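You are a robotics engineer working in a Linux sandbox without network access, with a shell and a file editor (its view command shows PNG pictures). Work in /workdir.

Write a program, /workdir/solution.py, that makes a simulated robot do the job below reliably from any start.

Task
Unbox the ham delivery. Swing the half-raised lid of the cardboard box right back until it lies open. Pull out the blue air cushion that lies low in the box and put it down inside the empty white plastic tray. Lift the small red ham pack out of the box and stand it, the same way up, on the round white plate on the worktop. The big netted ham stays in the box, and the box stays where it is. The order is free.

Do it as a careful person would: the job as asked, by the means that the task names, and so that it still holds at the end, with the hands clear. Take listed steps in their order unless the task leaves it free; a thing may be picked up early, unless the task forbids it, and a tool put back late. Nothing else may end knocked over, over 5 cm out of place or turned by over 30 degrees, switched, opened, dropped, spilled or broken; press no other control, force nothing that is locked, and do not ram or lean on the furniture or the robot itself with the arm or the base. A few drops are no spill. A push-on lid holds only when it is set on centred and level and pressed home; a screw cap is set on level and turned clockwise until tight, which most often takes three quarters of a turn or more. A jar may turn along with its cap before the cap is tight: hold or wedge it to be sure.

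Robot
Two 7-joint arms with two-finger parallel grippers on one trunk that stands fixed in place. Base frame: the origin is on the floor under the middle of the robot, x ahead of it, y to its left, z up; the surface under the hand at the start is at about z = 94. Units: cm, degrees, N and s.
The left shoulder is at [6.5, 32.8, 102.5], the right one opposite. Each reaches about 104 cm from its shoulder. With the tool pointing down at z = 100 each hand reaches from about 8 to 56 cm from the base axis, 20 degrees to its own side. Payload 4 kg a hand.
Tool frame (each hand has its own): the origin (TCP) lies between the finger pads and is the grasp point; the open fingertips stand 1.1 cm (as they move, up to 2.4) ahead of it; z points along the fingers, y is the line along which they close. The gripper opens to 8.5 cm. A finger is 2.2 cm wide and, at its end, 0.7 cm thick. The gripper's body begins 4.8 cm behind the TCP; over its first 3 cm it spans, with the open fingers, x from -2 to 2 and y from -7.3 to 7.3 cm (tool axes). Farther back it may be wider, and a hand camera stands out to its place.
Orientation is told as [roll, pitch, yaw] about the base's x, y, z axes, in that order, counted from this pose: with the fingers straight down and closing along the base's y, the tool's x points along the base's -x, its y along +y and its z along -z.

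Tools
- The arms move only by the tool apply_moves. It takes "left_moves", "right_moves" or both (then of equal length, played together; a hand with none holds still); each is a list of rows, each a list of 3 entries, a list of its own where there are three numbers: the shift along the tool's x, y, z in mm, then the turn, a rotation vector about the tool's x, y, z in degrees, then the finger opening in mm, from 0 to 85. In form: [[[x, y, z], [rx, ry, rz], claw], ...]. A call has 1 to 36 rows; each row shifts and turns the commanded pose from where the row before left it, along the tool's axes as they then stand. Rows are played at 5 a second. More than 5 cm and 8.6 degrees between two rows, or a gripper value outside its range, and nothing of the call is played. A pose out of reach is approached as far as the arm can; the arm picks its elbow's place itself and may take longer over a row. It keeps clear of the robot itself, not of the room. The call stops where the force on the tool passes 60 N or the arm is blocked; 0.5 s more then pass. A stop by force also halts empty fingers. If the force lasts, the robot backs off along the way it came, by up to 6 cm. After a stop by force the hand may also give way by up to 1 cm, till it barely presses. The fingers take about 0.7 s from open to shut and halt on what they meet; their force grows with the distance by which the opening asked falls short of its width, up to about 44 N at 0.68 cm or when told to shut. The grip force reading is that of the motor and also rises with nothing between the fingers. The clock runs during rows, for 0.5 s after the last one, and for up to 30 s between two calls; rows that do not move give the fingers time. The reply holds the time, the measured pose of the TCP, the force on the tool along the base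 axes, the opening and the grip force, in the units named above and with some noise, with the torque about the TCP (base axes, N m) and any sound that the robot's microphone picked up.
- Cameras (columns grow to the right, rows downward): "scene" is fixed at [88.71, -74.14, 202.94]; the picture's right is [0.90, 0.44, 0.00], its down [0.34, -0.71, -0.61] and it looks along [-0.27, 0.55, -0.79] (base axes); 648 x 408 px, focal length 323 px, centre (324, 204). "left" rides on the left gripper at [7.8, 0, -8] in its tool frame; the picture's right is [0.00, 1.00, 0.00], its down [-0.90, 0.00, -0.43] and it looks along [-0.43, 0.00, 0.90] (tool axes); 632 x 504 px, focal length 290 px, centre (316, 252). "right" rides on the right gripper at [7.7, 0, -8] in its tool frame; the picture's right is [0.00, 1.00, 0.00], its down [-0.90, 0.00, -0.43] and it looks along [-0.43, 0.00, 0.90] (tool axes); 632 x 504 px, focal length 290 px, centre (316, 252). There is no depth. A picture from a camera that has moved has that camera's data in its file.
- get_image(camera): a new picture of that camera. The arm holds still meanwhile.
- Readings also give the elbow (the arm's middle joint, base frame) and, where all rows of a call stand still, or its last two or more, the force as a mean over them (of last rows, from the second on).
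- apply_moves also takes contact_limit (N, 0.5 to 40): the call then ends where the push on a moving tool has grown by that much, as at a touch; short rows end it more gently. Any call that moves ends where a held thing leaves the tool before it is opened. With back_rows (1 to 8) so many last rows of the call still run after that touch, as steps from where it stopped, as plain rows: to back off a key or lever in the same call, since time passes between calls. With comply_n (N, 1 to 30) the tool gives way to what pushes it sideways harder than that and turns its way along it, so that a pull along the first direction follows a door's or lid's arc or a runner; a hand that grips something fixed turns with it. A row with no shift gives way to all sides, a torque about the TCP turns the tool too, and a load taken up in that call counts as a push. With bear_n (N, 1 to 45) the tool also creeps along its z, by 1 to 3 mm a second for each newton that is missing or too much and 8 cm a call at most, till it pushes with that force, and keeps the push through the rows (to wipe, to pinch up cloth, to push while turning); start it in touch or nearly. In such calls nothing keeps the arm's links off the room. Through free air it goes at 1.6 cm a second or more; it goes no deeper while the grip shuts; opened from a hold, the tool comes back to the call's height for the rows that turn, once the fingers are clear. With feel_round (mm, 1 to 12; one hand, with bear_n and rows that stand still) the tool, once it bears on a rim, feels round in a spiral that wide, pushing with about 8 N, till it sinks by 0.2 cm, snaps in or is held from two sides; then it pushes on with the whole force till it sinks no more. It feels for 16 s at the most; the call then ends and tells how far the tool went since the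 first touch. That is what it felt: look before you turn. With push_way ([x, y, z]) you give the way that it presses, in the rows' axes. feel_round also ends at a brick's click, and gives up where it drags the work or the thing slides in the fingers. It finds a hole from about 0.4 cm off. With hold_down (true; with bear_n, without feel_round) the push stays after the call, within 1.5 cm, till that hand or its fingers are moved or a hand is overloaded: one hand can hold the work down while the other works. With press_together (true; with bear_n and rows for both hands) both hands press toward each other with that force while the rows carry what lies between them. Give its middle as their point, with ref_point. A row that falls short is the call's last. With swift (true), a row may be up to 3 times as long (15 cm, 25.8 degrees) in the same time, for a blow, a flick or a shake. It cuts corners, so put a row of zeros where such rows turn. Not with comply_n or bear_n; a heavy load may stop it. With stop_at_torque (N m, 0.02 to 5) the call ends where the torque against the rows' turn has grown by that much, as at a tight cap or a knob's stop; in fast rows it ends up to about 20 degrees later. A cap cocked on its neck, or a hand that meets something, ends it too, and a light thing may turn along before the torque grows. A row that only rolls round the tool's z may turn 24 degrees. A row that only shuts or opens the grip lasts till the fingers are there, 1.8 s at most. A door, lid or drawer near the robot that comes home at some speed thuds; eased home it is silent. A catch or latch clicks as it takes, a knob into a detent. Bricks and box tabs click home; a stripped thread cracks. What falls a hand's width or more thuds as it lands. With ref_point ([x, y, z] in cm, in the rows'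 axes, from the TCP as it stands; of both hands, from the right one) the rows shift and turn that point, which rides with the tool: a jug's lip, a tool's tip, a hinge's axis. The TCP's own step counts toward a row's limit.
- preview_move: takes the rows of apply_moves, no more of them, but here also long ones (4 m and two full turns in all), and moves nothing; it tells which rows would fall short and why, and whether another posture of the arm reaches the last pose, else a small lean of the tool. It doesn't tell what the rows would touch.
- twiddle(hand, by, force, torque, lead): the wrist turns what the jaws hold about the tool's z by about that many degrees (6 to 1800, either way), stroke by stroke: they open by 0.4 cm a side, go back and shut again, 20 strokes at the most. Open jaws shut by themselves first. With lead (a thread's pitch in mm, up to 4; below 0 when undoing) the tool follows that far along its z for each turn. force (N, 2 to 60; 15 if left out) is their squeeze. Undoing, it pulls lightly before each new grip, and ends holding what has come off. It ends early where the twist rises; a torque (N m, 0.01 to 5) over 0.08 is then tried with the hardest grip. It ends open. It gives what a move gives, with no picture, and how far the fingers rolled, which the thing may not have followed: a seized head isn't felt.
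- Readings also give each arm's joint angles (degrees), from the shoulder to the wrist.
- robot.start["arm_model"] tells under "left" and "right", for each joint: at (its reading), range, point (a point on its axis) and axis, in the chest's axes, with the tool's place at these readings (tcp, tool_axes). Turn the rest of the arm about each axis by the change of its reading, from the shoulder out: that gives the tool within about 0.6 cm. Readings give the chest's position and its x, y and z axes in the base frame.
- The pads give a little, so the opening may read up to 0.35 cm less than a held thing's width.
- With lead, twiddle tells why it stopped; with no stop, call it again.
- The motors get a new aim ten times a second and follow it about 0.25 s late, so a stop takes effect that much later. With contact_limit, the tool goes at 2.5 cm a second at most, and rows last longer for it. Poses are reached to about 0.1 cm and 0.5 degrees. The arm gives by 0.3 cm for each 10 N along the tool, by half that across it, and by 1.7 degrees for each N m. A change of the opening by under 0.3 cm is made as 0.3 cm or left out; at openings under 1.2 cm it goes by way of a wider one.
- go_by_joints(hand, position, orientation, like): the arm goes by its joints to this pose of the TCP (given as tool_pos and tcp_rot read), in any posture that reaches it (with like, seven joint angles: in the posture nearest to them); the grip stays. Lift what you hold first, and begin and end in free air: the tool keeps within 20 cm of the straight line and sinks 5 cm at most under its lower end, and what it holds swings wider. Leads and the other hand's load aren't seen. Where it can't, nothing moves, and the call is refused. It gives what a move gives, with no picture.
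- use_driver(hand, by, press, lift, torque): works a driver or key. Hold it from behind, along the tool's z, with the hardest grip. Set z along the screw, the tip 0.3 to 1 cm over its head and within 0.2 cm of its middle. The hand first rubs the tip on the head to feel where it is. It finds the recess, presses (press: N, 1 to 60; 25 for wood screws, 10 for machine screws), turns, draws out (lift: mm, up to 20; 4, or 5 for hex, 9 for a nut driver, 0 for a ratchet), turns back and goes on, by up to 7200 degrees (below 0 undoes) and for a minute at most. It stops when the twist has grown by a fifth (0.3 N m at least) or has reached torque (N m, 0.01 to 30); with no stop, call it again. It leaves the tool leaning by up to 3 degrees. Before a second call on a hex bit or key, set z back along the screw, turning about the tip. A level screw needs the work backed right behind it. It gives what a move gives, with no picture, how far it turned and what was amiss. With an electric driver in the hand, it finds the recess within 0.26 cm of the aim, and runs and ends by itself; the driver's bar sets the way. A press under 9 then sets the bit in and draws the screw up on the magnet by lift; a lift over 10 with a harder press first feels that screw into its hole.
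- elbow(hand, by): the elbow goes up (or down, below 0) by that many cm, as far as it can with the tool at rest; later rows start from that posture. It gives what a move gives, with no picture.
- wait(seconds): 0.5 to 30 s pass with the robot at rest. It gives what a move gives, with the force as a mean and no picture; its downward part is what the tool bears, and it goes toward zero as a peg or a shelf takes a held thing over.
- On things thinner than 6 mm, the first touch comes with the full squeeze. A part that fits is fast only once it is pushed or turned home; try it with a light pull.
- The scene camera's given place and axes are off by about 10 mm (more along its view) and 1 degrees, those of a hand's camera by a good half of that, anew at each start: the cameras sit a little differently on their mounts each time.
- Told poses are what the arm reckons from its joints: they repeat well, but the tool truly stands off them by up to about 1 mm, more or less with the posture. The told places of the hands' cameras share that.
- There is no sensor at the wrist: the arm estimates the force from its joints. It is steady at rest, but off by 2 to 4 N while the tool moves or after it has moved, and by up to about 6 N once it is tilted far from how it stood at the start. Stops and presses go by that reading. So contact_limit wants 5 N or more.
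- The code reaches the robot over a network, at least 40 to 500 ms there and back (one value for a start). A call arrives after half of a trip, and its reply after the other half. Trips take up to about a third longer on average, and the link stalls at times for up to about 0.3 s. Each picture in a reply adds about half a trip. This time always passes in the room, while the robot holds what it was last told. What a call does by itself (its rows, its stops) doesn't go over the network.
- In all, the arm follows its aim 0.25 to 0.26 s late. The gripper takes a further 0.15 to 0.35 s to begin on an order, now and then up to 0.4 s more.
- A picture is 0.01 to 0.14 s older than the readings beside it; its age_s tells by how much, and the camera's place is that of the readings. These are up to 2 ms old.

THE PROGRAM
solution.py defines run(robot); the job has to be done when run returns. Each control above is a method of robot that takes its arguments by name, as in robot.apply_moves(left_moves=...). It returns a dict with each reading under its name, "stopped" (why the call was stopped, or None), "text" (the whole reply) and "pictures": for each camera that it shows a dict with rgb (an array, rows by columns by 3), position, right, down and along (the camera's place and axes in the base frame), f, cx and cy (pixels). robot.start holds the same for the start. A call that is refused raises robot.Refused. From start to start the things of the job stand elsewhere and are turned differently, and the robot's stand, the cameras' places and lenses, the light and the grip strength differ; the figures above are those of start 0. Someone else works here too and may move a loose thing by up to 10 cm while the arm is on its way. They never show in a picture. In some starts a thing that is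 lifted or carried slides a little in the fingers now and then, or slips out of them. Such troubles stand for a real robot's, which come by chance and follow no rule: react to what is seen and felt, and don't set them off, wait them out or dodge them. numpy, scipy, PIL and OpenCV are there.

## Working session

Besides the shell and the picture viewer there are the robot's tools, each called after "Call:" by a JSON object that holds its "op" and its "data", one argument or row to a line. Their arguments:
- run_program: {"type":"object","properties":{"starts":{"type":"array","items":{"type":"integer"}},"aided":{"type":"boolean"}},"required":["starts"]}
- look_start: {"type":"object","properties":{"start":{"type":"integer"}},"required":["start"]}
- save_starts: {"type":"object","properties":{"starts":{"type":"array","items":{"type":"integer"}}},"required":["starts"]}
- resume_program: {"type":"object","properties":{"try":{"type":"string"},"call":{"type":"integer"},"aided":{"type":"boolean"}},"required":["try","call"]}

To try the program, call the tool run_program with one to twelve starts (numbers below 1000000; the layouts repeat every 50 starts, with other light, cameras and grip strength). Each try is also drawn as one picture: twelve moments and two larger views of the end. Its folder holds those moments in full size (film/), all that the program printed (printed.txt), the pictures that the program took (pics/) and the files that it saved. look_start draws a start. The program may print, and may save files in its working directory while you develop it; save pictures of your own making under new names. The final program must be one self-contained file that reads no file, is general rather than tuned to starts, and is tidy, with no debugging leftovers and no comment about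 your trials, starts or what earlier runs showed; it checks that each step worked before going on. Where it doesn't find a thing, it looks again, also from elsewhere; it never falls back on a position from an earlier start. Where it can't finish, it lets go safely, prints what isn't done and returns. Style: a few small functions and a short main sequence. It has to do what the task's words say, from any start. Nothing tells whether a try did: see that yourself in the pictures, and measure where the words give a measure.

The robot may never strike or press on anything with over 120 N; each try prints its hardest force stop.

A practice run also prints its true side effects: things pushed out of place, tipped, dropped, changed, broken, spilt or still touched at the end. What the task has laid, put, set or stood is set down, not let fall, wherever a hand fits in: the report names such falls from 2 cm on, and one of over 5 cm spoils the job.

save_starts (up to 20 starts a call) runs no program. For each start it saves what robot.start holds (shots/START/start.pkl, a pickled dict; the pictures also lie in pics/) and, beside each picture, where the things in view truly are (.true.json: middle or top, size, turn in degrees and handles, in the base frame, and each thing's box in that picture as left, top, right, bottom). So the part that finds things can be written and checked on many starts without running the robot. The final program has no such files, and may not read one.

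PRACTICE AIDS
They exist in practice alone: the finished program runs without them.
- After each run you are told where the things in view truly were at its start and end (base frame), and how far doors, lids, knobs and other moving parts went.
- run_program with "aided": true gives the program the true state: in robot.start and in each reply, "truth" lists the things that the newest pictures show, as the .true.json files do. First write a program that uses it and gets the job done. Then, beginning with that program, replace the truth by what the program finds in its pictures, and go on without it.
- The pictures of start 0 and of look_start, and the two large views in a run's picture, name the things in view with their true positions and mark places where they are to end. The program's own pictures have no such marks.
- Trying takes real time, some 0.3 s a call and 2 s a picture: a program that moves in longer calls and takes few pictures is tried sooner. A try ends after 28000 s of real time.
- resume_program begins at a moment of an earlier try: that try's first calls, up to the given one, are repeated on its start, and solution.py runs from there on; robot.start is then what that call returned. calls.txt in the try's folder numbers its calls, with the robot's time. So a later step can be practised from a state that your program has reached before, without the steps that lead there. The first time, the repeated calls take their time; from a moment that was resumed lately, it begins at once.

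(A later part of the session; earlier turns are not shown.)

Call:
{"op": "run_program", "data": {
  "starts": [106,107,108,109,110,111,112,113,114,115,116,117]
}}

```text
start 106: the program ran to its end; ended at 116 s after 55 calls; force stops 0; side effects: none; picture: runs/025_start106/film.png
truly, at the start (base frame, cm): box lid middle [81.8, -8.4, 123.2], turned to 70.6 degrees (shut 0.0, open 197.0); small ham pack middle [71.8, -28.6, 100.0], turned 90.0 degrees; side plate middle [38.5, -20.0, 95.0], turned 90.0 degrees; short air cushion middle [55.0, -18.5, 100.1]; cutlery tray middle [58.1, -49.9, 96.0], turned -5.0 degrees; far side flap middle [49.8, -13.7, 120.8], turned to 19.5 degrees (shut 0.0, open 80.0); far tuck tab middle [48.8, -20.8, 139.3], turned to 24.0 degrees (shut 0.0, open 80.0)
truly, at the end (base frame, cm): box lid middle [81.8, 11.6, 103.6], turned to 198.3 degrees (shut 0.0, open 197.0); small ham pack middle [38.9, -20.4, 100.2], turned 87.0 degrees; side plate middle [38.5, -20.0, 95.0], turned 90.0 degrees; short air cushion middle [62.8, -48.3, 97.3]; cutlery tray middle [58.1, -49.9, 96.0], turned -5.0 degrees; far tuck tab middle [48.8, 31.8, 103.7], turned to 24.0 degrees (shut 0.0, open 80.0); far side flap middle [49.8, 13.0, 109.3], turned to 19.5 degrees (shut 0.0, open 80.0)
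truly, parts that move: box lid turns from 0 (shut) to 197 (open) degrees: 70.6 at the start, 70.6 to 198.3 on the way, 198.3 at the end; far side flap turns from 0 (shut) to 80 (open) degrees: 19.5 at the start, 19.5 to 19.5 on the way, 19.5 at the end; far tuck tab turns from 0 (shut) to 80 (open) degrees: 24 at the start, 24 to 24 on the way, 24 at the end; front flap turns from 90 (shut) to 21 (open) degrees: 22 at the start, 22 to 22 on the way, 22 at the end

start 107: the program ran to its end; ended at 118 s after 53 calls; force stops 0; side effects: none; picture: runs/025_start107/film.png
truly, at the start (base frame, cm): box lid middle [81.8, -3.4, 123.2], turned to 70.6 degrees (shut 0.0, open 197.0); small ham pack middle [71.8, -23.6, 100.0], turned 90.0 degrees; side plate middle [36.0, -12.4, 95.0], turned -179.0 degrees; short air cushion middle [55.0, -13.5, 100.1]; cutlery tray middle [55.1, -54.2, 96.0], turned -178.0 degrees; far side flap middle [49.8, -8.7, 120.8], turned to 19.5 degrees (shut 0.0, open 80.0); far tuck tab middle [48.8, -15.8, 139.3], turned to 24.0 degrees (shut 0.0, open 80.0)
truly, at the end (base frame, cm): box lid middle [81.8, 16.6, 103.6], turned to 198.3 degrees (shut 0.0, open 197.0); small ham pack middle [36.6, -12.7, 100.2], turned 89.0 degrees; side plate middle [36.0, -12.4, 95.0], turned -179.0 degrees; short air cushion middle [59.4, -51.6, 97.4]; cutlery tray middle [55.1, -54.2, 96.0], turned -178.0 degrees; far tuck tab middle [48.8, 36.8, 103.7], turned to 24.0 degrees (shut 0.0, open 80.0); far side flap middle [49.8, 18.0, 109.3], turned to 19.5 degrees (shut 0.0, open 80.0)
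truly, parts that move: box lid turns from 0 (shut) to 197 (open) degrees: 70.6 at the start, 70.6 to 198.3 on the way, 198.3 at the end; far side flap turns from 0 (shut) to 80 (open) degrees: 19.5 at the start, 19.5 to 19.5 on the way, 19.5 at the end; far tuck tab turns from 0 (shut) to 80 (open) degrees: 24 at the start, 24 to 24 on the way, 24 at the end; front flap turns from 90 (shut) to 21 (open) degrees: 22 at the start, 22 to 22 on the way, 22 at the end

start 108: the program ran to its end; ended at 172 s after 75 calls; force stops 0; side effects: none; picture: runs/025_start108/film.png
truly, at the start (base frame, cm): box lid middle [86.8, -8.4, 123.2], turned to 70.6 degrees (shut 0.0, open 197.0); small ham pack middle [76.8, -28.6, 100.0], turned 90.0 degrees; side plate middle [43.5, -20.0, 95.0], turned 90.0 degrees; short air cushion middle [60.0, -18.5, 100.1]; cutlery tray middle [56.3, -55.0, 96.0], turned -160.0 degrees; far side flap middle [54.8, -13.7, 120.8], turned to 19.5 degrees (shut 0.0, open 80.0); far tuck tab middle [53.8, -20.8, 139.3], turned to 24.0 degrees (shut 0.0, open 80.0)
truly, at the end (base frame, cm): box lid middle [86.8, 11.6, 103.6], turned to 198.2 degrees (shut 0.0, open 197.0); small ham pack middle [44.1, -22.7, 100.2], turned 90.0 degrees; side plate middle [43.5, -20.0, 95.0], turned 90.0 degrees; short air cushion middle [59.6, -52.1, 97.5]; cutlery tray middle [56.3, -55.0, 96.0], turned -160.0 degrees; far tuck tab middle [53.8, 31.8, 103.7], turned to 24.0 degrees (shut 0.0, open 80.0); far side flap middle [54.8, 13.0, 109.3], turned to 19.5 degrees (shut 0.0, open 80.0)
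truly, parts that move: box lid turns from 0 (shut) to 197 (open) degrees: 70.6 at the start, 70.6 to 198.3 on the way, 198.2 at the end; far side flap turns from 0 (shut) to 80 (open) degrees: 19.5 at the start, 19.5 to 19.5 on the way, 19.5 at the end; far tuck tab turns from 0 (shut) to 80 (open) degrees: 24 at the start, 24 to 24 on the way, 24 at the end; front flap turns from 90 (shut) to 21 (open) degrees: 22 at the start, 22 to 22 on the way, 22 at the end

start 109: the program ran to its end; ended at 167 s after 77 calls; force stops 0; side effects: ham tip tipped; ham tip was dropped, not set down; small ham pack was let fall 5 cm into its place; picture: runs/025_start109/film.png
truly, at the start (base frame, cm): box lid middle [86.8, 1.6, 123.2], turned to 70.6 degrees (shut 0.0, open 197.0); small ham pack middle [76.8, -18.6, 100.0], turned 90.0 degrees; side plate middle [39.9, -5.9, 95.0], turned -95.0 degrees; short air cushion middle [60.0, -8.5, 100.1]; cutlery tray middle [54.6, -41.2, 96.0], turned 172.0 degrees; far side flap middle [54.8, -3.7, 120.8], turned to 19.5 degrees (shut 0.0, open 80.0); far tuck tab middle [53.8, -10.8, 139.3], turned to 24.0 degrees (shut 0.0, open 80.0)
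truly, at the end (base frame, cm): box lid middle [86.8, 21.6, 103.6], turned to 198.2 degrees (shut 0.0, open 197.0); small ham pack middle [78.5, -15.5, 97.9], turned 163.0 degrees; side plate middle [39.9, -5.9, 95.0], turned -95.0 degrees; short air cushion middle [59.3, -39.3, 97.4]; cutlery tray middle [54.6, -41.2, 96.0], turned 172.0 degrees; cardboard box middle [86.8, -8.7, 101.1], turned 90.0 degrees; netted ham middle [85.9, -4.9, 100.6], turned 90.0 degrees; far tuck tab middle [53.8, 41.8, 103.7], turned to 24.0 degrees (shut 0.0, open 80.0); delivery note middle [92.7, -42.3, 94.3], its own corners [[97.8, -49.7, 94.2], [97.8, -49.7, 94.2], [97.8, -49.7, 94.1], [97.8, -49.7, 94.2]], 27% lying open; clear document bag middle [94.2, -42.3, 94.2], its own corners [[84.3, -33.0, 94.1], [84.8, -52.0, 94.1], [103.4, -51.5, 94.3], [102.9, -32.6, 94.3]], 100% lying open; far side flap middle [54.8, 23.0, 109.3], turned to 19.5 degrees (shut 0.0, open 80.0)
truly, parts that move: box lid turns from 0 (shut) to 197 (open) degrees: 70.6 at the start, 70.6 to 198.3 on the way, 198.2 at the end; far side flap turns from 0 (shut) to 80 (open) degrees: 19.5 at the start, 19.5 to 19.5 on the way, 19.5 at the end; far tuck tab turns from 0 (shut) to 80 (open) degrees: 24 at the start, 24 to 24 on the way, 24 at the end; front flap turns from 90 (shut) to 21 (open) degrees: 22 at the start, 22 to 22 on the way, 22 at the end
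The job is not finished: stopped in row 5 (right hand): the held thing left the tool; the commanded pose is now the measured one.

start 110: the program ran to its end; ended at 179 s after 71 calls; force stops 0; side effects: none; picture: runs/025_start110/film.png
truly, at the start (base frame, cm): box lid middle [81.8, -8.4, 123.2], turned to 70.6 degrees (shut 0.0, open 197.0); small ham pack middle [71.8, -28.6, 100.0], turned 90.0 degrees; side plate middle [35.1, -9.1, 95.0], turned -81.0 degrees; short air cushion middle [55.0, -18.5, 100.1]; cutlery tray middle [46.2, -51.4, 96.0], turned -4.0 degrees; far side flap middle [49.8, -13.7, 120.8], turned to 19.5 degrees (shut 0.0, open 80.0); far tuck tab middle [48.8, -20.8, 139.3], turned to 24.0 degrees (shut 0.0, open 80.0)
truly, at the end (base frame, cm): box lid middle [81.8, 11.6, 103.6], turned to 198.2 degrees (shut 0.0, open 197.0); small ham pack middle [35.8, -12.2, 100.2], turned 87.0 degrees; side plate middle [35.1, -9.1, 95.0], turned -81.0 degrees; short air cushion middle [50.1, -49.4, 97.6]; cutlery tray middle [46.2, -51.4, 96.0], turned -4.0 degrees; far tuck tab middle [48.8, 31.8, 103.7], turned to 24.0 degrees (shut 0.0, open 80.0); far side flap middle [49.8, 13.0, 109.3], turned to 19.5 degrees (shut 0.0, open 80.0)
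truly, parts that move: box lid turns from 0 (shut) to 197 (open) degrees: 70.6 at the start, 70.6 to 198.3 on the way, 198.2 at the end; far side flap turns from 0 (shut) to 80 (open) degrees: 19.5 at the start, 19.5 to 19.5 on the way, 19.5 at the end; far tuck tab turns from 0 (shut) to 80 (open) degrees: 24 at the start, 24 to 24 on the way, 24 at the end; front flap turns from 90 (shut) to 21 (open) degrees: 22 at the start, 22 to 22 on the way, 22 at the end

start 111: the program ran to its end; ended at 124 s after 53 calls; force stops 0; side effects: none; picture: runs/025_start111/film.png
truly, at the start (base frame, cm): box lid middle [81.8, 1.6, 123.2], turned to 70.6 degrees (shut 0.0, open 197.0); small ham pack middle [71.8, -18.6, 100.0], turned 90.0 degrees; side plate middle [35.8, -12.2, 95.0], turned 85.0 degrees; short air cushion middle [55.0, -8.5, 100.1]; cutlery tray middle [56.0, -42.0, 96.0], turned -180.0 degrees; far side flap middle [49.8, -3.7, 120.8], turned to 19.5 degrees (shut 0.0, open 80.0); far tuck tab middle [48.8, -10.8, 139.3], turned to 24.0 degrees (shut 0.0, open 80.0)
truly, at the end (base frame, cm): box lid middle [81.8, 21.6, 103.6], turned to 198.3 degrees (shut 0.0, open 197.0); small ham pack middle [36.6, -12.6, 100.2], turned 91.0 degrees; side plate middle [35.8, -12.2, 95.0], turned 85.0 degrees; short air cushion middle [60.5, -40.2, 97.3]; cutlery tray middle [56.0, -42.0, 96.0], turned -180.0 degrees; far tuck tab middle [48.8, 41.8, 103.7], turned to 24.0 degrees (shut 0.0, open 80.0); far side flap middle [49.8, 23.0, 109.3], turned to 19.5 degrees (shut 0.0, open 80.0)
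truly, parts that move: box lid turns from 0 (shut) to 197 (open) degrees: 70.6 at the start, 70.6 to 201.8 on the way, 198.3 at the end; far side flap turns from 0 (shut) to 80 (open) degrees: 19.5 at the start, 19.5 to 19.5 on the way, 19.5 at the end; far tuck tab turns from 0 (shut) to 80 (open) degrees: 24 at the start, 24 to 24 on the way, 24 at the end; front flap turns from 90 (shut) to 21 (open) degrees: 22 at the start, 22 to 22 on the way, 22 at the end

start 112: the program ran to its end; ended at 168 s after 76 calls; force stops 0; side effects: ham tip tipped; ham tip is still touched; picture: runs/025_start112/film.png
truly, at the start (base frame, cm): box lid middle [81.8, 6.6, 123.2], turned to 70.6 degrees (shut 0.0, open 197.0); small ham pack middle [71.8, -13.6, 100.0], turned 90.0 degrees; side plate middle [36.3, 1.7, 95.0], turned -1.0 degrees; short air cushion middle [55.0, -3.5, 100.1]; cutlery tray middle [58.5, -37.5, 96.0], turned 179.0 degrees; far side flap middle [49.8, 1.3, 120.8], turned to 19.5 degrees (shut 0.0, open 80.0); far tuck tab middle [48.8, -5.8, 139.3], turned to 24.0 degrees (shut 0.0, open 80.0)
truly, at the end (base frame, cm): box lid middle [81.8, 26.6, 103.6], turned to 198.2 degrees (shut 0.0, open 197.0); small ham pack middle [73.6, -11.0, 97.9], turned 159.0 degrees; side plate middle [36.3, 1.7, 95.0], turned -1.0 degrees; short air cushion middle [63.0, -35.3, 97.3]; cutlery tray middle [58.5, -37.5, 96.0], turned 179.0 degrees; cardboard box middle [81.8, -3.7, 101.1], turned 90.0 degrees; netted ham middle [80.9, 0.1, 100.6], turned 90.0 degrees; far tuck tab middle [48.8, 46.8, 103.7], turned to 24.0 degrees (shut 0.0, open 80.0); far side flap middle [49.8, 28.0, 109.3], turned to 19.5 degrees (shut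 0.0, open 80.0); delivery note middle [87.7, -37.3, 94.3], its own corners [[92.8, -44.7, 94.2], [92.8, -44.7, 94.2], [92.8, -44.7, 94.1], [92.8, -44.7, 94.2]], 27% lying open; clear document bag middle [89.2, -37.3, 94.2], its own corners [[79.3, -28.0, 94.1], [79.8, -47.0, 94.1], [98.4, -46.5, 94.3], [97.9, -27.6, 94.3]], 100% lying open
truly, parts that move: box lid turns from 0 (shut) to 197 (open) degrees: 70.6 at the start, 70.6 to 198.3 on the way, 198.2 at the end; far side flap turns from 0 (shut) to 80 (open) degrees: 19.5 at the start, 19.5 to 19.5 on the way, 19.5 at the end; far tuck tab turns from 0 (shut) to 80 (open) degrees: 24 at the start, 24 to 24 on the way, 24 at the end; front flap turns from 90 (shut) to 21 (open) degrees: 22 at the start, 22 to 22 on the way, 22 at the end
The job is not finished: stopped in row 3 (right hand): the held thing left the tool; the commanded pose is now the measured one.

start 113: the program ran to its end; ended at 140 s after 42 calls; force stops 0; side effects: none; picture: runs/025_start113/film.png
truly, at the start (base frame, cm): box lid middle [81.8, 6.6, 123.2], turned to 70.6 degrees (shut 0.0, open 197.0); small ham pack middle [71.8, -13.6, 100.0], turned 90.0 degrees; side plate middle [36.0, -8.8, 95.0], turned 3.0 degrees; short air cushion middle [55.0, -3.5, 100.1]; cutlery tray middle [51.6, -36.5, 96.0], turned -1.0 degrees; far side flap middle [49.8, 1.3, 120.8], turned to 19.5 degrees (shut 0.0, open 80.0); far tuck tab middle [48.8, -5.8, 139.3], turned to 24.0 degrees (shut 0.0, open 80.0)
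truly, at the end (base frame, cm): box lid middle [81.8, 26.6, 103.6], turned to 198.3 degrees (shut 0.0, open 197.0); small ham pack middle [71.8, -13.6, 100.0], turned 90.0 degrees; side plate middle [36.0, -8.8, 95.0], turned 3.0 degrees; short air cushion middle [55.0, -3.5, 100.1]; cutlery tray middle [51.6, -36.5, 96.0], turned -1.0 degrees; far tuck tab middle [48.8, 46.8, 103.7], turned to 24.0 degrees (shut 0.0, open 80.0); far side flap middle [49.8, 28.0, 109.3], turned to 19.5 degrees (shut 0.0, open 80.0)
truly, parts that move: box lid turns from 0 (shut) to 197 (open) degrees: 70.6 at the start, 70.6 to 198.3 on the way, 198.3 at the end; far side flap turns from 0 (shut) to 80 (open) degrees: 19.5 at the start, 19.5 to 19.5 on the way, 19.5 at the end; far tuck tab turns from 0 (shut) to 80 (open) degrees: 24 at the start, 24 to 24 on the way, 24 at the end; front flap turns from 90 (shut) to 21 (open) degrees: 22 at the start, 22 to 23.5 on the way, 23.5 at the end; near side flap turns from 0 (shut) to 80 (open) degrees: 19.1 at the start, 19.1 to 19.1 on the way, 19.1 at the end
Not done: opening the lid (the lid does not lie open).

start 114: the program ran to its end; ended at 142 s after 55 calls; force stops 0; side effects: none; picture: runs/025_start114/film.png
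truly, at the start (base frame, cm): box lid middle [81.8, -3.4, 123.2], turned to 70.6 degrees (shut 0.0, open 197.0); small ham pack middle [71.8, -23.6, 100.0], turned 90.0 degrees; side plate middle [36.8, -21.9, 95.0], turned 98.0 degrees; short air cushion middle [55.0, -13.5, 100.1]; cutlery tray middle [53.1, -54.2, 96.0], turned -3.0 degrees; far side flap middle [49.8, -8.7, 120.8], turned to 19.5 degrees (shut 0.0, open 80.0); far tuck tab middle [48.8, -15.8, 139.3], turned to 24.0 degrees (shut 0.0, open 80.0)
truly, at the end (base frame, cm): box lid middle [81.8, 16.6, 103.6], turned to 198.3 degrees (shut 0.0, open 197.0); small ham pack middle [37.3, -22.1, 100.2], turned 91.0 degrees; side plate middle [36.8, -21.9, 95.0], turned 98.0 degrees; short air cushion middle [57.6, -51.8, 97.4]; cutlery tray middle [53.1, -54.2, 96.0], turned -3.0 degrees; far tuck tab middle [48.8, 36.8, 103.7], turned to 24.0 degrees (shut 0.0, open 80.0); far side flap middle [49.8, 18.0, 109.3], turned to 19.5 degrees (shut 0.0, open 80.0)
truly, parts that move: box lid turns from 0 (shut) to 197 (open) degrees: 70.6 at the start, 70.6 to 198.3 on the way, 198.3 at the end; far side flap turns from 0 (shut) to 80 (open) degrees: 19.5 at the start, 19.5 to 19.5 on the way, 19.5 at the end; far tuck tab turns from 0 (shut) to 80 (open) degrees: 24 at the start, 24 to 24 on the way, 24 at the end; front flap turns from 90 (shut) to 21 (open) degrees: 22 at the start, 22 to 22 on the way, 22 at the end

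start 115: the program ran to its end; ended at 125 s after 55 calls; force stops 0; side effects: none; picture: runs/025_start115/film.png
truly, at the start (base frame, cm): box lid middle [81.8, -3.4, 123.2], turned to 70.6 degrees (shut 0.0, open 197.0); small ham pack middle [71.8, -23.6, 100.0], turned 90.0 degrees; side plate middle [35.5, -5.5, 95.0], turned -165.0 degrees; short air cushion middle [55.0, -13.5, 100.1]; cutlery tray middle [56.0, -47.0, 96.0], turned -180.0 degrees; far side flap middle [49.8, -8.7, 120.8], turned to 19.5 degrees (shut 0.0, open 80.0); far tuck tab middle [48.8, -15.8, 139.3], turned to 24.0 degrees (shut 0.0, open 80.0)
truly, at the end (base frame, cm): box lid middle [81.8, 16.6, 103.6], turned to 198.3 degrees (shut 0.0, open 197.0); small ham pack middle [36.1, -7.5, 100.2], turned 85.0 degrees; side plate middle [35.5, -5.5, 95.0], turned -165.0 degrees; short air cushion middle [60.4, -44.6, 97.3]; cutlery tray middle [56.0, -47.0, 96.0], turned -180.0 degrees; far tuck tab middle [48.8, 36.8, 103.7], turned to 24.0 degrees (shut 0.0, open 80.0); far side flap middle [49.8, 18.0, 109.3], turned to 19.5 degrees (shut 0.0, open 80.0)
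truly, parts that move: box lid turns from 0 (shut) to 197 (open) degrees: 70.6 at the start, 70.6 to 198.3 on the way, 198.3 at the end; far side flap turns from 0 (shut) to 80 (open) degrees: 19.5 at the start, 19.5 to 19.5 on the way, 19.5 at the end; far tuck tab turns from 0 (shut) to 80 (open) degrees: 24 at the start, 24 to 24 on the way, 24 at the end; front flap turns from 90 (shut) to 21 (open) degrees: 22 at the start, 22 to 22 on the way, 22 at the end

start 116: the program ran to its end; ended at 133 s after 53 calls; force stops 0; side effects: none; picture: runs/025_start116/film.png
truly, at the start (base frame, cm): box lid middle [86.8, -3.4, 123.2], turned to 70.6 degrees (shut 0.0, open 197.0); small ham pack middle [76.8, -23.6, 100.0], turned 90.0 degrees; side plate middle [40.4, -10.9, 95.0], turned -8.0 degrees; short air cushion middle [60.0, -13.5, 100.1]; cutlery tray middle [47.2, -45.5, 96.0], turned -5.0 degrees; far side flap middle [54.8, -8.7, 120.8], turned to 19.5 degrees (shut 0.0, open 80.0); far tuck tab middle [53.8, -15.8, 139.3], turned to 24.0 degrees (shut 0.0, open 80.0)
truly, at the end (base frame, cm): box lid middle [86.8, 16.6, 103.6], turned to 198.3 degrees (shut 0.0, open 197.0); small ham pack middle [40.5, -11.9, 100.2], turned 84.0 degrees; side plate middle [40.4, -10.9, 95.0], turned -8.0 degrees; short air cushion middle [51.5, -43.6, 97.4]; cutlery tray middle [47.2, -45.5, 96.0], turned -5.0 degrees; far tuck tab middle [53.8, 36.8, 103.7], turned to 24.0 degrees (shut 0.0, open 80.0); far side flap middle [54.8, 18.0, 109.3], turned to 19.5 degrees (shut 0.0, open 80.0)
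truly, parts that move: box lid turns from 0 (shut) to 197 (open) degrees: 70.6 at the start, 70.6 to 198.3 on the way, 198.3 at the end; far side flap turns from 0 (shut) to 80 (open) degrees: 19.5 at the start, 19.5 to 19.5 on the way, 19.5 at the end; far tuck tab turns from 0 (shut) to 80 (open) degrees: 24 at the start, 24 to 24 on the way, 24 at the end; front flap turns from 90 (shut) to 21 (open) degrees: 22 at the start, 22 to 22 on the way, 22 at the end

start 117: the program ran to its end; ended at 131 s after 55 calls; force stops 0; side effects: none; picture: runs/025_start117/film.png
truly, at the start (base frame, cm): box lid middle [81.8, 1.6, 123.2], turned to 70.6 degrees (shut 0.0, open 197.0); small ham pack middle [71.8, -18.6, 100.0], turned 90.0 degrees; side plate middle [39.0, -16.4, 95.0], turned -90.0 degrees; short air cushion middle [55.0, -8.5, 100.1]; cutlery tray middle [56.5, -44.9, 96.0], turned 0.0 degrees; far side flap middle [49.8, -3.7, 120.8], turned to 19.5 degrees (shut 0.0, open 80.0); far tuck tab middle [48.8, -10.8, 139.3], turned to 24.0 degrees (shut 0.0, open 80.0)
truly, at the end (base frame, cm): box lid middle [81.8, 21.6, 103.6], turned to 198.3 degrees (shut 0.0, open 197.0); small ham pack middle [38.6, -17.0, 100.2], turned 84.0 degrees; side plate middle [39.0, -16.4, 95.0], turned -90.0 degrees; short air cushion middle [61.0, -42.6, 97.3]; cutlery tray middle [56.5, -44.9, 96.0], turned 0.0 degrees; far tuck tab middle [48.8, 41.8, 103.7], turned to 24.0 degrees (shut 0.0, open 80.0); far side flap middle [49.8, 23.0, 109.3], turned to 19.5 degrees (shut 0.0, open 80.0)
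truly, parts that move: box lid turns from 0 (shut) to 197 (open) degrees: 70.6 at the start, 70.6 to 198.3 on the way, 198.3 at the end; far side flap turns from 0 (shut) to 80 (open) degrees: 19.5 at the start, 19.5 to 19.5 on the way, 19.5 at the end; far tuck tab turns from 0 (shut) to 80 (open) degrees: 24 at the start, 24 to 24 on the way, 24 at the end; front flap turns from 90 (shut) to 21 (open) degrees: 22 at the start, 22 to 22 on the way, 22 at the end
```

```bash
cd /workdir && ls && cat prog.py
```

```text
ds.py
ed.py
ev.py
harness.py
head.py
kin.py
lib.py
mont.py
p1.py
p2.py
per.py
pics
pics.py
pr.sh
prog.py
runs
shots
sm.py
solution.py
start0
t1.py
t10.py
t11.py
t12.py
t13.py
t14.py
t2.py
t3.py
t4.py
t5.py
t6.py
t7.py
t8.py
t9.py
tmp
tr.py
vw.py
x1.py
x10.py
x11.py
x12.py
x2.py
x3.py
x4.py
x5.py
x6.py
x7.py
x8.py
x9.py
"""Unbox the ham delivery: open the lid, lay the air cushion in the tray, stand the ham pack on the plate.

Things are found by fitting the outline of a simple model to the colour edges in a picture.
A thing's place is [x, y, z, yaw], a hand's pose is (position, axes); cm and degrees, base frame.
"""
import itertools
from collections import namedtuple

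import cv2
import numpy as np
from scipy.spatial.transform import Rotation


class Setback(Exception):
    """A step did not go as planned."""


# ---------------------------------------------------------------- geometry

X, Y, Z = np.eye(3)


def turn(axis, degrees):
    return Rotation.from_rotvec(axis / np.linalg.norm(axis) * degrees, degrees=True).as_matrix()


def frame(z, y):
    """Axes with the given z, and with y as near as it can be to the given one."""
    x = np.cross(y, z)
    axes = np.column_stack([x, np.cross(z, x), z])
    return axes / np.linalg.norm(axes, axis=0)


def at(place, offset):
    """The point that lies at this offset in a thing's own axes."""
    return place[:3] + turn(Z, place[3]) @ offset


def apart(one, other):
    return np.linalg.norm(one[:2] - other[:2])


def block(xs, ys, zs):
    return np.array(list(itertools.product(xs, ys, zs)), float)


WORKTOP = 94.0
CLEAR = 121.0                             # at this height a hand and its load pass over the box
SHOULDER = np.array([6.5, -32.8, 102.5])
DOWN = np.diag([-1.0, 1.0, -1.0])         # the tool's axes at orientation [0, 0, 0]
ACROSS = turn(Z, -90) @ DOWN              # fingers down and closing along x, camera on the left
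LOOKOUT = np.array([25, 45, 122]), turn(Z, -25) @ turn(Y, -50) @ DOWN    # the left hand watches the lid from here
CIRCLE = np.array([turn(Z, angle)[:2, 0] for angle in range(7, 360, 15)], "f4")


def reachable(position, axes):
    """Whether the right arm gets there, going by the wrist's distance and its bend."""
    to_wrist = position - 31 * axes[:, 2] - SHOULDER
    reach = np.linalg.norm(to_wrist)
    slant = np.arccos(np.clip((31.4 ** 2 + reach ** 2 - 42.1 ** 2) / (2 * 31.4 * reach), -1, 1))
    return reach < 72.5 and np.degrees(np.arccos(to_wrist @ axes[:, 2] / reach) - slant) < 112


def lean(point, axes, offset=(0, 0, 0)):
    """The pose that has the point at this offset in the tool, leaning outward as far as reach demands."""
    for angle in range(60):
        leaning = turn(np.cross(point - SHOULDER, Z), angle) @ axes
        if reachable(point - leaning @ offset, leaning):
            return point - leaning @ offset, leaning
    raise Setback("a place is out of reach")


def overlook(place):
    """A pose above everything from which the hand camera sees this place clear of the fingers."""
    return lean(np.array([*place[:2], WORKTOP + 3]), turn(X, 10) @ ACROSS, (-0.7, 0, 28))


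def backed(pose, distance):
    position, axes = pose
    return position - distance * axes[:, 2], axes


def spin(axes, other):
    return Rotation.from_matrix(axes.T @ other).as_rotvec(degrees=True)


def stepped(poses, step):
    """The straight path through the poses, in steps that fit into one row."""
    path = [poses[0]]
    for (start, axes), (end, end_axes) in zip(poses, poses[1:]):
        whole = spin(axes, end_axes)
        count = int(max(np.linalg.norm(end - start) / step, np.linalg.norm(whole) / 7)) + 1
        path += [(start + share * (end - start), axes @ Rotation.from_rotvec(share * whole, degrees=True).as_matrix())
                 for share in np.arange(1, count + 1) / count]
    return path


# ---------------------------------------------------------------- seeing

def grey(r, g, b):
    return np.minimum(b - r, 0) / 0.2


def card(r, g, b):
    return np.clip(g - b - 0.6 * (r - g), 0, 0.6) / 0.2


def blue(r, g, b):
    return np.clip(b - r, -0.3, 0.4) / 0.4


def red(r, g, b):
    return np.clip(r + b - 2 * g, -0.2, 0.2) / 0.25


def tinted(picture, tint):
    """How strongly each pixel shows the tint, whatever its brightness."""
    return tint(*np.log(cv2.GaussianBlur(picture["rgb"].astype("f4"), (0, 0), 0.8) + 10).transpose(2, 0, 1))


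def outlines(picture, part, places):
    """The corners, in pixels, of a convex part's outline at each of the places."""
    turns = Rotation.from_rotvec(places[:, 3:] * Z, degrees=True).as_matrix()
    points = part @ turns.transpose(0, 2, 1) + places[:, None, :3] - picture["position"]
    local = points @ np.column_stack([picture["right"], picture["down"], picture["along"]])
    pixels = picture["f"] * local[..., :2] / np.maximum(local[..., 2:], 1) + [picture["cx"] - 0.5, picture["cy"] - 0.5]
    return np.take_along_axis(pixels, (pixels @ CIRCLE.T).argmax(1)[..., None], 1).astype("f4")


def contrast(picture, tint, parts, places, blur):
    """For each place, how much stronger the tint is just inside the parts' outlines than just outside."""
    distance = np.linalg.norm(places[:, :3].mean(0) + parts[0].mean(0) - picture["position"])
    width = max(1.5, blur * picture["f"] / distance)
    tint = cv2.blur(tint, (int(width) | 1,) * 2)
    total = seen = 0
    for part in parts:
        corners = outlines(picture, part, places)
        sides = np.roll(corners, -1, 1) - corners
        lengths = np.linalg.norm(sides, axis=2).repeat(8, 1)
        outward = sides[..., ::-1].repeat(8, 1) * np.float32([width, -width]) / (lengths[..., None] + 1e-6)
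        spots = corners[:, :, None] + sides[:, :, None] * np.linspace(0.06, 0.94, 8, dtype="f4")[:, None]
        inner, outer = (cv2.remap(tint, spots.reshape(outward.shape) + way * outward, None, cv2.INTER_LINEAR,
                                  borderValue=np.nan) for way in (-1, 1))
        total += np.nansum(np.tanh(inner - outer) * lengths, 1)
        seen += np.sum(np.isfinite(inner - outer) * lengths, 1)
    return total / (seen.mean() + 1)


def fit(pictures, thing, guess):
    """The place near the guess where the thing's outline fits best, and how well it fits there."""
    random = np.random.default_rng(0)
    views = [(picture, tinted(picture, thing.tint)) for picture in pictures]
    low, high = np.subtract(guess, thing.span), np.add(guess, thing.span)
    step = thing.blur * np.array([1, 1, 1, 60 / np.linalg.norm(np.vstack(thing.parts)[:, :2], axis=1).max()])
    groups = random.uniform(low, high, (int(np.clip(np.prod(1 + (high - low) / step), 400, 15000)), 1, 4))
    for stage, keep in enumerate((64, 32, 16, 8, 4, 2, 1, 1)):
        fineness = 0.65 ** stage
        scores = np.mean([contrast(*view, thing.parts, groups.reshape(-1, 4), thing.blur * fineness) for view in views], 0)
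        scores = scores.reshape(groups.shape[:2])
        order = np.argsort(-scores.max(1))[:keep]
        best = groups[order, scores.argmax(1)[order]]
        groups = np.clip(best[:, None] + 0.6 * fineness * step * random.normal(size=(keep, 768 // keep, 4)), low, high)
        groups[:, 0] = best
    return best[0], scores.max()


# ---------------------------------------------------------------- the things

# parts: convex pieces, with the origin under the middle; blur: the coarsest search step;
# least: the contrast that counts as seen; span: how far around a guess it is looked for.
Thing = namedtuple("Thing", "name tint parts blur least span")

HINGE = np.array([0, 15.5, 14.5])
FLAPS = [np.array([[32.4, -2.8, 1], [32.2, -36.8, -2.2], [31.3, -42.4, -4.9], [33.3, -40.9, -8.9], [34.4, -30.9, -11.2],
                   [33.1, -2.4, -12.5]]) * (side, 1, 1) for side in (-1, 1)]
CUSHION_ENDS = [np.array([[-2.1, -11.3, 0], [3.2, -12.3, 13.6], [-2.1, -4.5, 1.7], [1.9, -4.4, 8.4], [-1.9, -9.2, 6], [2.6, -8.9, 5.5]]),
                np.array([[-3.1, 13.9, 1.5], [3.5, 12.4, 14.2], [-2.5, 3.9, 2.2], [1.3, 5.3, 10.4], [-2.1, 8.1, 5.7], [1.9, 7.5, 5.8]])]
CUSHION_MIDDLE = np.vstack([CUSHION_ENDS[0][2:4], CUSHION_ENDS[1][2:4], [[-2.4, -0.5, 6.1], [1.6, 0.5, 5.3]]])
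MEAT = np.array([[-2.9, -2.9, 2.6], [2.8, -3.1, 2.2], [2.7, 3, 5.8], [-2.1, 4, 7], [-2.3, -4.4, 7.3], [2.9, -3.4, 6.6],
                 [3.1, 2.7, 9.2], [-2.7, 3.9, 8.1], [-2.4, -3.1, 10.9], [3.2, -3, 8.9], [0.2, 2.5, 10.3], [-2.2, 4.4, 10]])

FINGERS = Thing("fingers", grey, [block((-1.1, 1.1), (4.45 * side, 5.3 * side), (-2.6, 1.2)) for side in (-1, 1)],
                0.3, 0.2, (1.8, 1.5, 1.8, 0))
BOX = Thing("box", card, [block((-31.7, 31.7), (-15.4, 15.4), (0, 14.3))], 1, 0.18, (5, 5, 0, 5))
HALF_OPEN_BOX = BOX._replace(parts=[*BOX.parts, np.vstack(FLAPS) @ turn(X, -70).T + HINGE])
OPEN_LID = Thing("open lid", card, [flap @ turn(X, -198).T + HINGE for flap in FLAPS], 1, 0.17, (3, 3, 1, 4))
TRAY = Thing("tray", grey, [block((-20, 20), (-11.3, 11.3), (0, 4))], 2, 0.25, (14, 14, 0, 40))
PLATE = Thing("plate", grey, [np.column_stack([9.95 * CIRCLE, np.full(24, 1.9)])], 1.5, 0.25, (20, 20, 0, 0))
CUSHION = Thing("cushion", blue, [*CUSHION_ENDS, CUSHION_MIDDLE], 1.5, 0.18, (12, 10, 0, 20))
PACK = Thing("ham pack", red, [MEAT], 1, 0.25, (12, 12, 0.4, 180))


# ---------------------------------------------------------------- the arm

class Arm:
    def __init__(self, robot, side):
        self.robot, self.side = robot, side
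        self.claw, self.taken_at = 85, None
        self.finger_views, self.mount_error = [], np.zeros(3)
        self.note(robot.start)

    def note(self, reply):
        self.position = np.array(reply[f"{self.side}_tool_pos"])
        self.axes = Rotation.from_euler("xyz", reply[f"{self.side}_tcp_rot"], degrees=True).as_matrix() @ DOWN
        self.gap = reply[f"{self.side}_finger_gap"]
        if reply.get("stopped"):
            raise Setback(reply["stopped"])

    @property
    def holding(self):
        return self.claw == 0 and self.gap > 0.8

    def follow(self, path, **options):
        """Play the path as rows, and make sure that the hand got to its end."""
        rows = [[(10 * axes.T @ (end - start)).tolist(), spin(axes, end_axes).tolist(), self.claw]
                for (start, axes), (end, end_axes) in zip(path, path[1:])]
        for first in range(0, len(rows), 36):
            self.note(self.robot.apply_moves(**{f"{self.side}_moves": rows[first:first + 36]}, **options))
        if np.linalg.norm(self.position - path[-1][0]) > 1.5:
            raise Setback("the hand fell short of its aim")

    def move(self, *poses, step=3.5, **options):
        """Go through the poses in straight lines, leaning where reach demands it."""
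        here, *way = stepped([(self.position, self.axes), *poses], step)
        self.follow(stepped([here, *(lean(*pose) for pose in way)], step), **options)

    def go_home(self):
        """Take up the posture, elbow high, from which the right arm reaches all of the work."""
        self.note(self.robot.go_by_joints(hand=self.side, position=[34, -45, 124], orientation=[0, 0, -90],
                                          like=[-20, 0, 0, 85, 0, 90, 70]))

    def grip(self, opening):
        self.claw = opening
        self.follow([(self.position, self.axes)] * 5)

    def rise(self):
        if self.position[2] < CLEAR - 2:
            self.move((np.array([*self.position[:2], CLEAR]), self.axes), step=1.5)

    def look(self):
        """A picture from the hand camera, whose place on its mount is corrected by where it sees the open fingers."""
        picture = dict(self.robot.get_image(camera=self.side)["pictures"][self.side])
        if self.gap > 8.4 and len(self.finger_views) < 5:
            in_tool = {way: self.axes.T @ picture[way] for way in ("right", "down", "along")}
            self.finger_views.append({**picture, **in_tool, "position": self.axes.T @ (picture["position"] - self.position)})
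            self.mount_error = fit(self.finger_views, FINGERS, np.zeros(4))[0][:3]
        picture["position"] = picture["position"] - self.axes @ self.mount_error
        return picture


# ---------------------------------------------------------------- finding and handling

def find(arm, thing, guesses, viewpoint=overlook, within=6):
    """Look at one guessed place after another, and follow the thing until it is where it was expected."""
    for guess in guesses:
        for _ in range(4):
            arm.move(viewpoint(guess), step=2.5)
            place, score = fit([arm.look()], thing, guess)
            if score < thing.least:
                break
            if apart(place, guess) < within:
                return place
            guess = place
    raise Setback(f"the {thing.name} was not found")


def around(place, distance=10):
    return [place + distance * np.array([x, y, 0, 0]) for x, y in [(0, 0), (0, -1), (0, 1), (-1, 0), (1, 0)]]


def over_worktop():
    return [np.array([x, y, WORKTOP, 0]) for x, y in [(40, -10), (40, -35), (60, -50), (70, -25), (40, 10)]]


def over_box(box, *spots):
    return [np.array([*at(box, (x, y, 0.4)), box[3]]) for x, y in spots]


def from_scene(robot, thing):
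    """A first, rough place for a large thing, from the fixed camera."""
    picture = robot.get_image(camera="scene")["pictures"]["scene"]
    return fit([picture], thing._replace(blur=3, span=(35, 45, 0, 30)), (65, -20, WORKTOP, 0))[0]


def take(arm, pose, widths):
    """Slide the open fingers over a thing, grip it and lift it a little; it has to be and stay of its width."""
    arm.move(backed(pose, 6))
    arm.move(pose, step=1, contact_limit=8)
    arm.grip(0)
    arm.taken_at, width = pose, arm.gap
    if not widths[0] < width < widths[1]:
        raise Setback("the grip missed")
    arm.move((pose[0] + (0, 0.5, 4), pose[1]), step=1)
    if arm.gap < width - 0.3:
        raise Setback("the thing slid in the fingers")


def set_down(arm, pose):
    """Lower the held thing until its support stops it, let go and draw back."""
    position, axes = pose
    arm.move((position + 6 * Z, axes), step=1.5)
    for _ in range(4):
        height = arm.position[2]
        try:
            arm.move((position - 2 * Z, axes), step=0.4, contact_limit=6)
        except Setback:
            pass
        if height - arm.position[2] < 0.6 or not arm.holding:
            break
    let_go(arm)


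def let_go(arm):
    arm.grip(min(85, 10 * arm.gap + 25))
    arm.move(backed((arm.position, arm.axes), 6), step=1)


# ---------------------------------------------------------------- the steps

def find_box(arm):
    def viewpoint(box):
        return at(box, (-40, -22.5, 32)), turn(Z, box[3] - 25) @ turn(X, 50) @ ACROSS

    return find(arm, BOX, around(from_scene(arm.robot, HALF_OPEN_BOX), 6), viewpoint, within=4)


def open_lid(arm, watcher, box):
    """Push the lid's inside round the hinge with the shut fingers until it falls back."""
    axes = turn(Z, box[3]) @ frame(np.array([0.55, 0.8, -0.3]), -Z)
    arc = [(at(box, HINGE + turn(X, -angle) @ (-16, -19, 0)), axes) for angle in range(50, 121, 10)]
    arm.claw = 0
    arm.move((at(box, (-28, -20.5, 30)), axes))
    arm.move(*arc, step=2)
    arm.move(arc[1])
    arm.claw = 85
    arm.move(overlook(at(box, (-25, -5, 0))))
    if fit([watcher.look()], OPEN_LID, box)[1] < OPEN_LID.least:
        raise Setback("the lid does not lie open")


def cushion_grip(cushion):
    return at(cushion, (2.3, -9.2, 11.1)), turn(Z, cushion[3]) @ turn(Y, 8) @ turn(X, 30) @ ACROSS


def over_tray(tray, tilt, sideways, height):
    """The pose that holds the cushion along the tray, tilted from upright towards lying."""
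    axes = turn(Z, tray[3]) @ turn(Y, 5) @ turn(Z, -84) @ turn(Y, tilt + 8) @ turn(X, 30) @ ACROSS
    return at(tray, (-5.2, sideways, height)), axes


def cushion_in_tray(picture, tray):
    is_blue = tinted(picture, blue) > 0.8
    outline = outlines(picture, TRAY.parts[0], tray[None])[0].astype("i4")
    inside = cv2.fillConvexPoly(np.zeros(is_blue.shape, "u1"), outline, 1) > 0
    return is_blue[inside].mean() > 0.18 and is_blue[~inside].sum() < 0.1 * is_blue[inside].sum()


def move_cushion(arm, box):
    tray = find(arm, TRAY, [from_scene(arm.robot, TRAY), *over_worktop()])
    cushion = find(arm, CUSHION, over_box(box, (-22, 0), (-10, -4), (-30, -6)))
    arm.claw = 45
    cushion = find(arm, CUSHION, [cushion], lambda place: (at(place, (2.5, -10, 21)), turn(X, 30) @ ACROSS), within=1.5)
    take(arm, cushion_grip(cushion), (0.8, 3.5))
    arm.move((at(cushion, (1.3, -10, 29)), turn(X, 30) @ ACROSS), step=1.5)
    tray = find(arm, TRAY, around(tray), lambda place: over_tray(place, 10, 0, 28), within=2.5)
    arm.move(over_tray(tray, 55, -2.8, 13), step=1.5)
    arm.move(over_tray(tray, 55, -3, 8), step=1, contact_limit=8)
    let_go(arm)
    arm.move(over_tray(tray, 15, -5, 24))
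    arm.claw = 85
    tray = find(arm, TRAY, around(tray))
    if not cushion_in_tray(arm.look(), tray):
        raise Setback("the cushion does not lie inside the tray")


def pack_grip(pack):
    yaw = (pack[3] + 90) % 180 - 90
    return lean(at(pack, (-0.15, -0.4, 6.9)), turn(Z, yaw) @ turn(Y, -7) @ ACROSS)


def move_pack(arm, box):
    plate = find(arm, PLATE, over_worktop())
    pack = find(arm, PACK, [*over_box(box, (-12, -8), (-22, 2), (8, -8)), plate, *over_worktop()])
    pack = find(arm, PACK, [pack], lambda place: backed(pack_grip(place), 11), within=1)
    position, axes = pack_grip(pack)
    take(arm, (position, axes), (6, 7.8))
    arm.move((position + (-1.5, 1, 10), axes), (position + (-6, 1, 19), axes), step=1.5)
    plate = find(arm, PLATE, around(plate), lambda place: (np.array([place[0], place[1] - 9, CLEAR]), ACROSS), within=3)
    set_down(arm, (plate[:3] + (0, -0.8, 7.5), turn(Y, -7) @ ACROSS))
    arm.rise()
    pack = find(arm, PACK, [plate])
    if apart(pack, plate) > 4:
        raise Setback("the pack is off the middle of the plate")


def back_off(arm):
    """Put back whatever is still held, and get the open hand clear."""
    if arm.holding:
        if apart(arm.position, arm.taken_at[0]) > 2:
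            arm.rise()
            arm.move((np.array([*arm.taken_at[0][:2], CLEAR]), arm.taken_at[1]), step=2.5)
        set_down(arm, arm.taken_at)
    arm.rise()
    arm.grip(85)
    arm.go_home()


def attempt(arm, task, step, *arguments):
    """Do a step, starting it afresh after a setback; say so if it stays undone."""
    for _ in range(5):
        try:
            step(arm, *arguments)
            return True
        except (Setback, arm.robot.Refused) as setback:
            reason = setback
            back_off(arm)
    print(f"Not done: {task} ({reason}).")
    return False


def run(robot):
    arm, watcher = Arm(robot, "right"), Arm(robot, "left")
    try:
        watcher.follow(stepped([(watcher.position, watcher.axes), LOOKOUT], 3.5))
        arm.go_home()
        box = find_box(arm)
        if attempt(arm, "opening the lid", open_lid, watcher, box):
            attempt(arm, "laying the cushion in the tray", move_cushion, box)
            attempt(arm, "standing the ham pack on the plate", move_pack, box)
    except (Setback, robot.Refused) as setback:
        print(f"The job is not finished: {setback}.")
```

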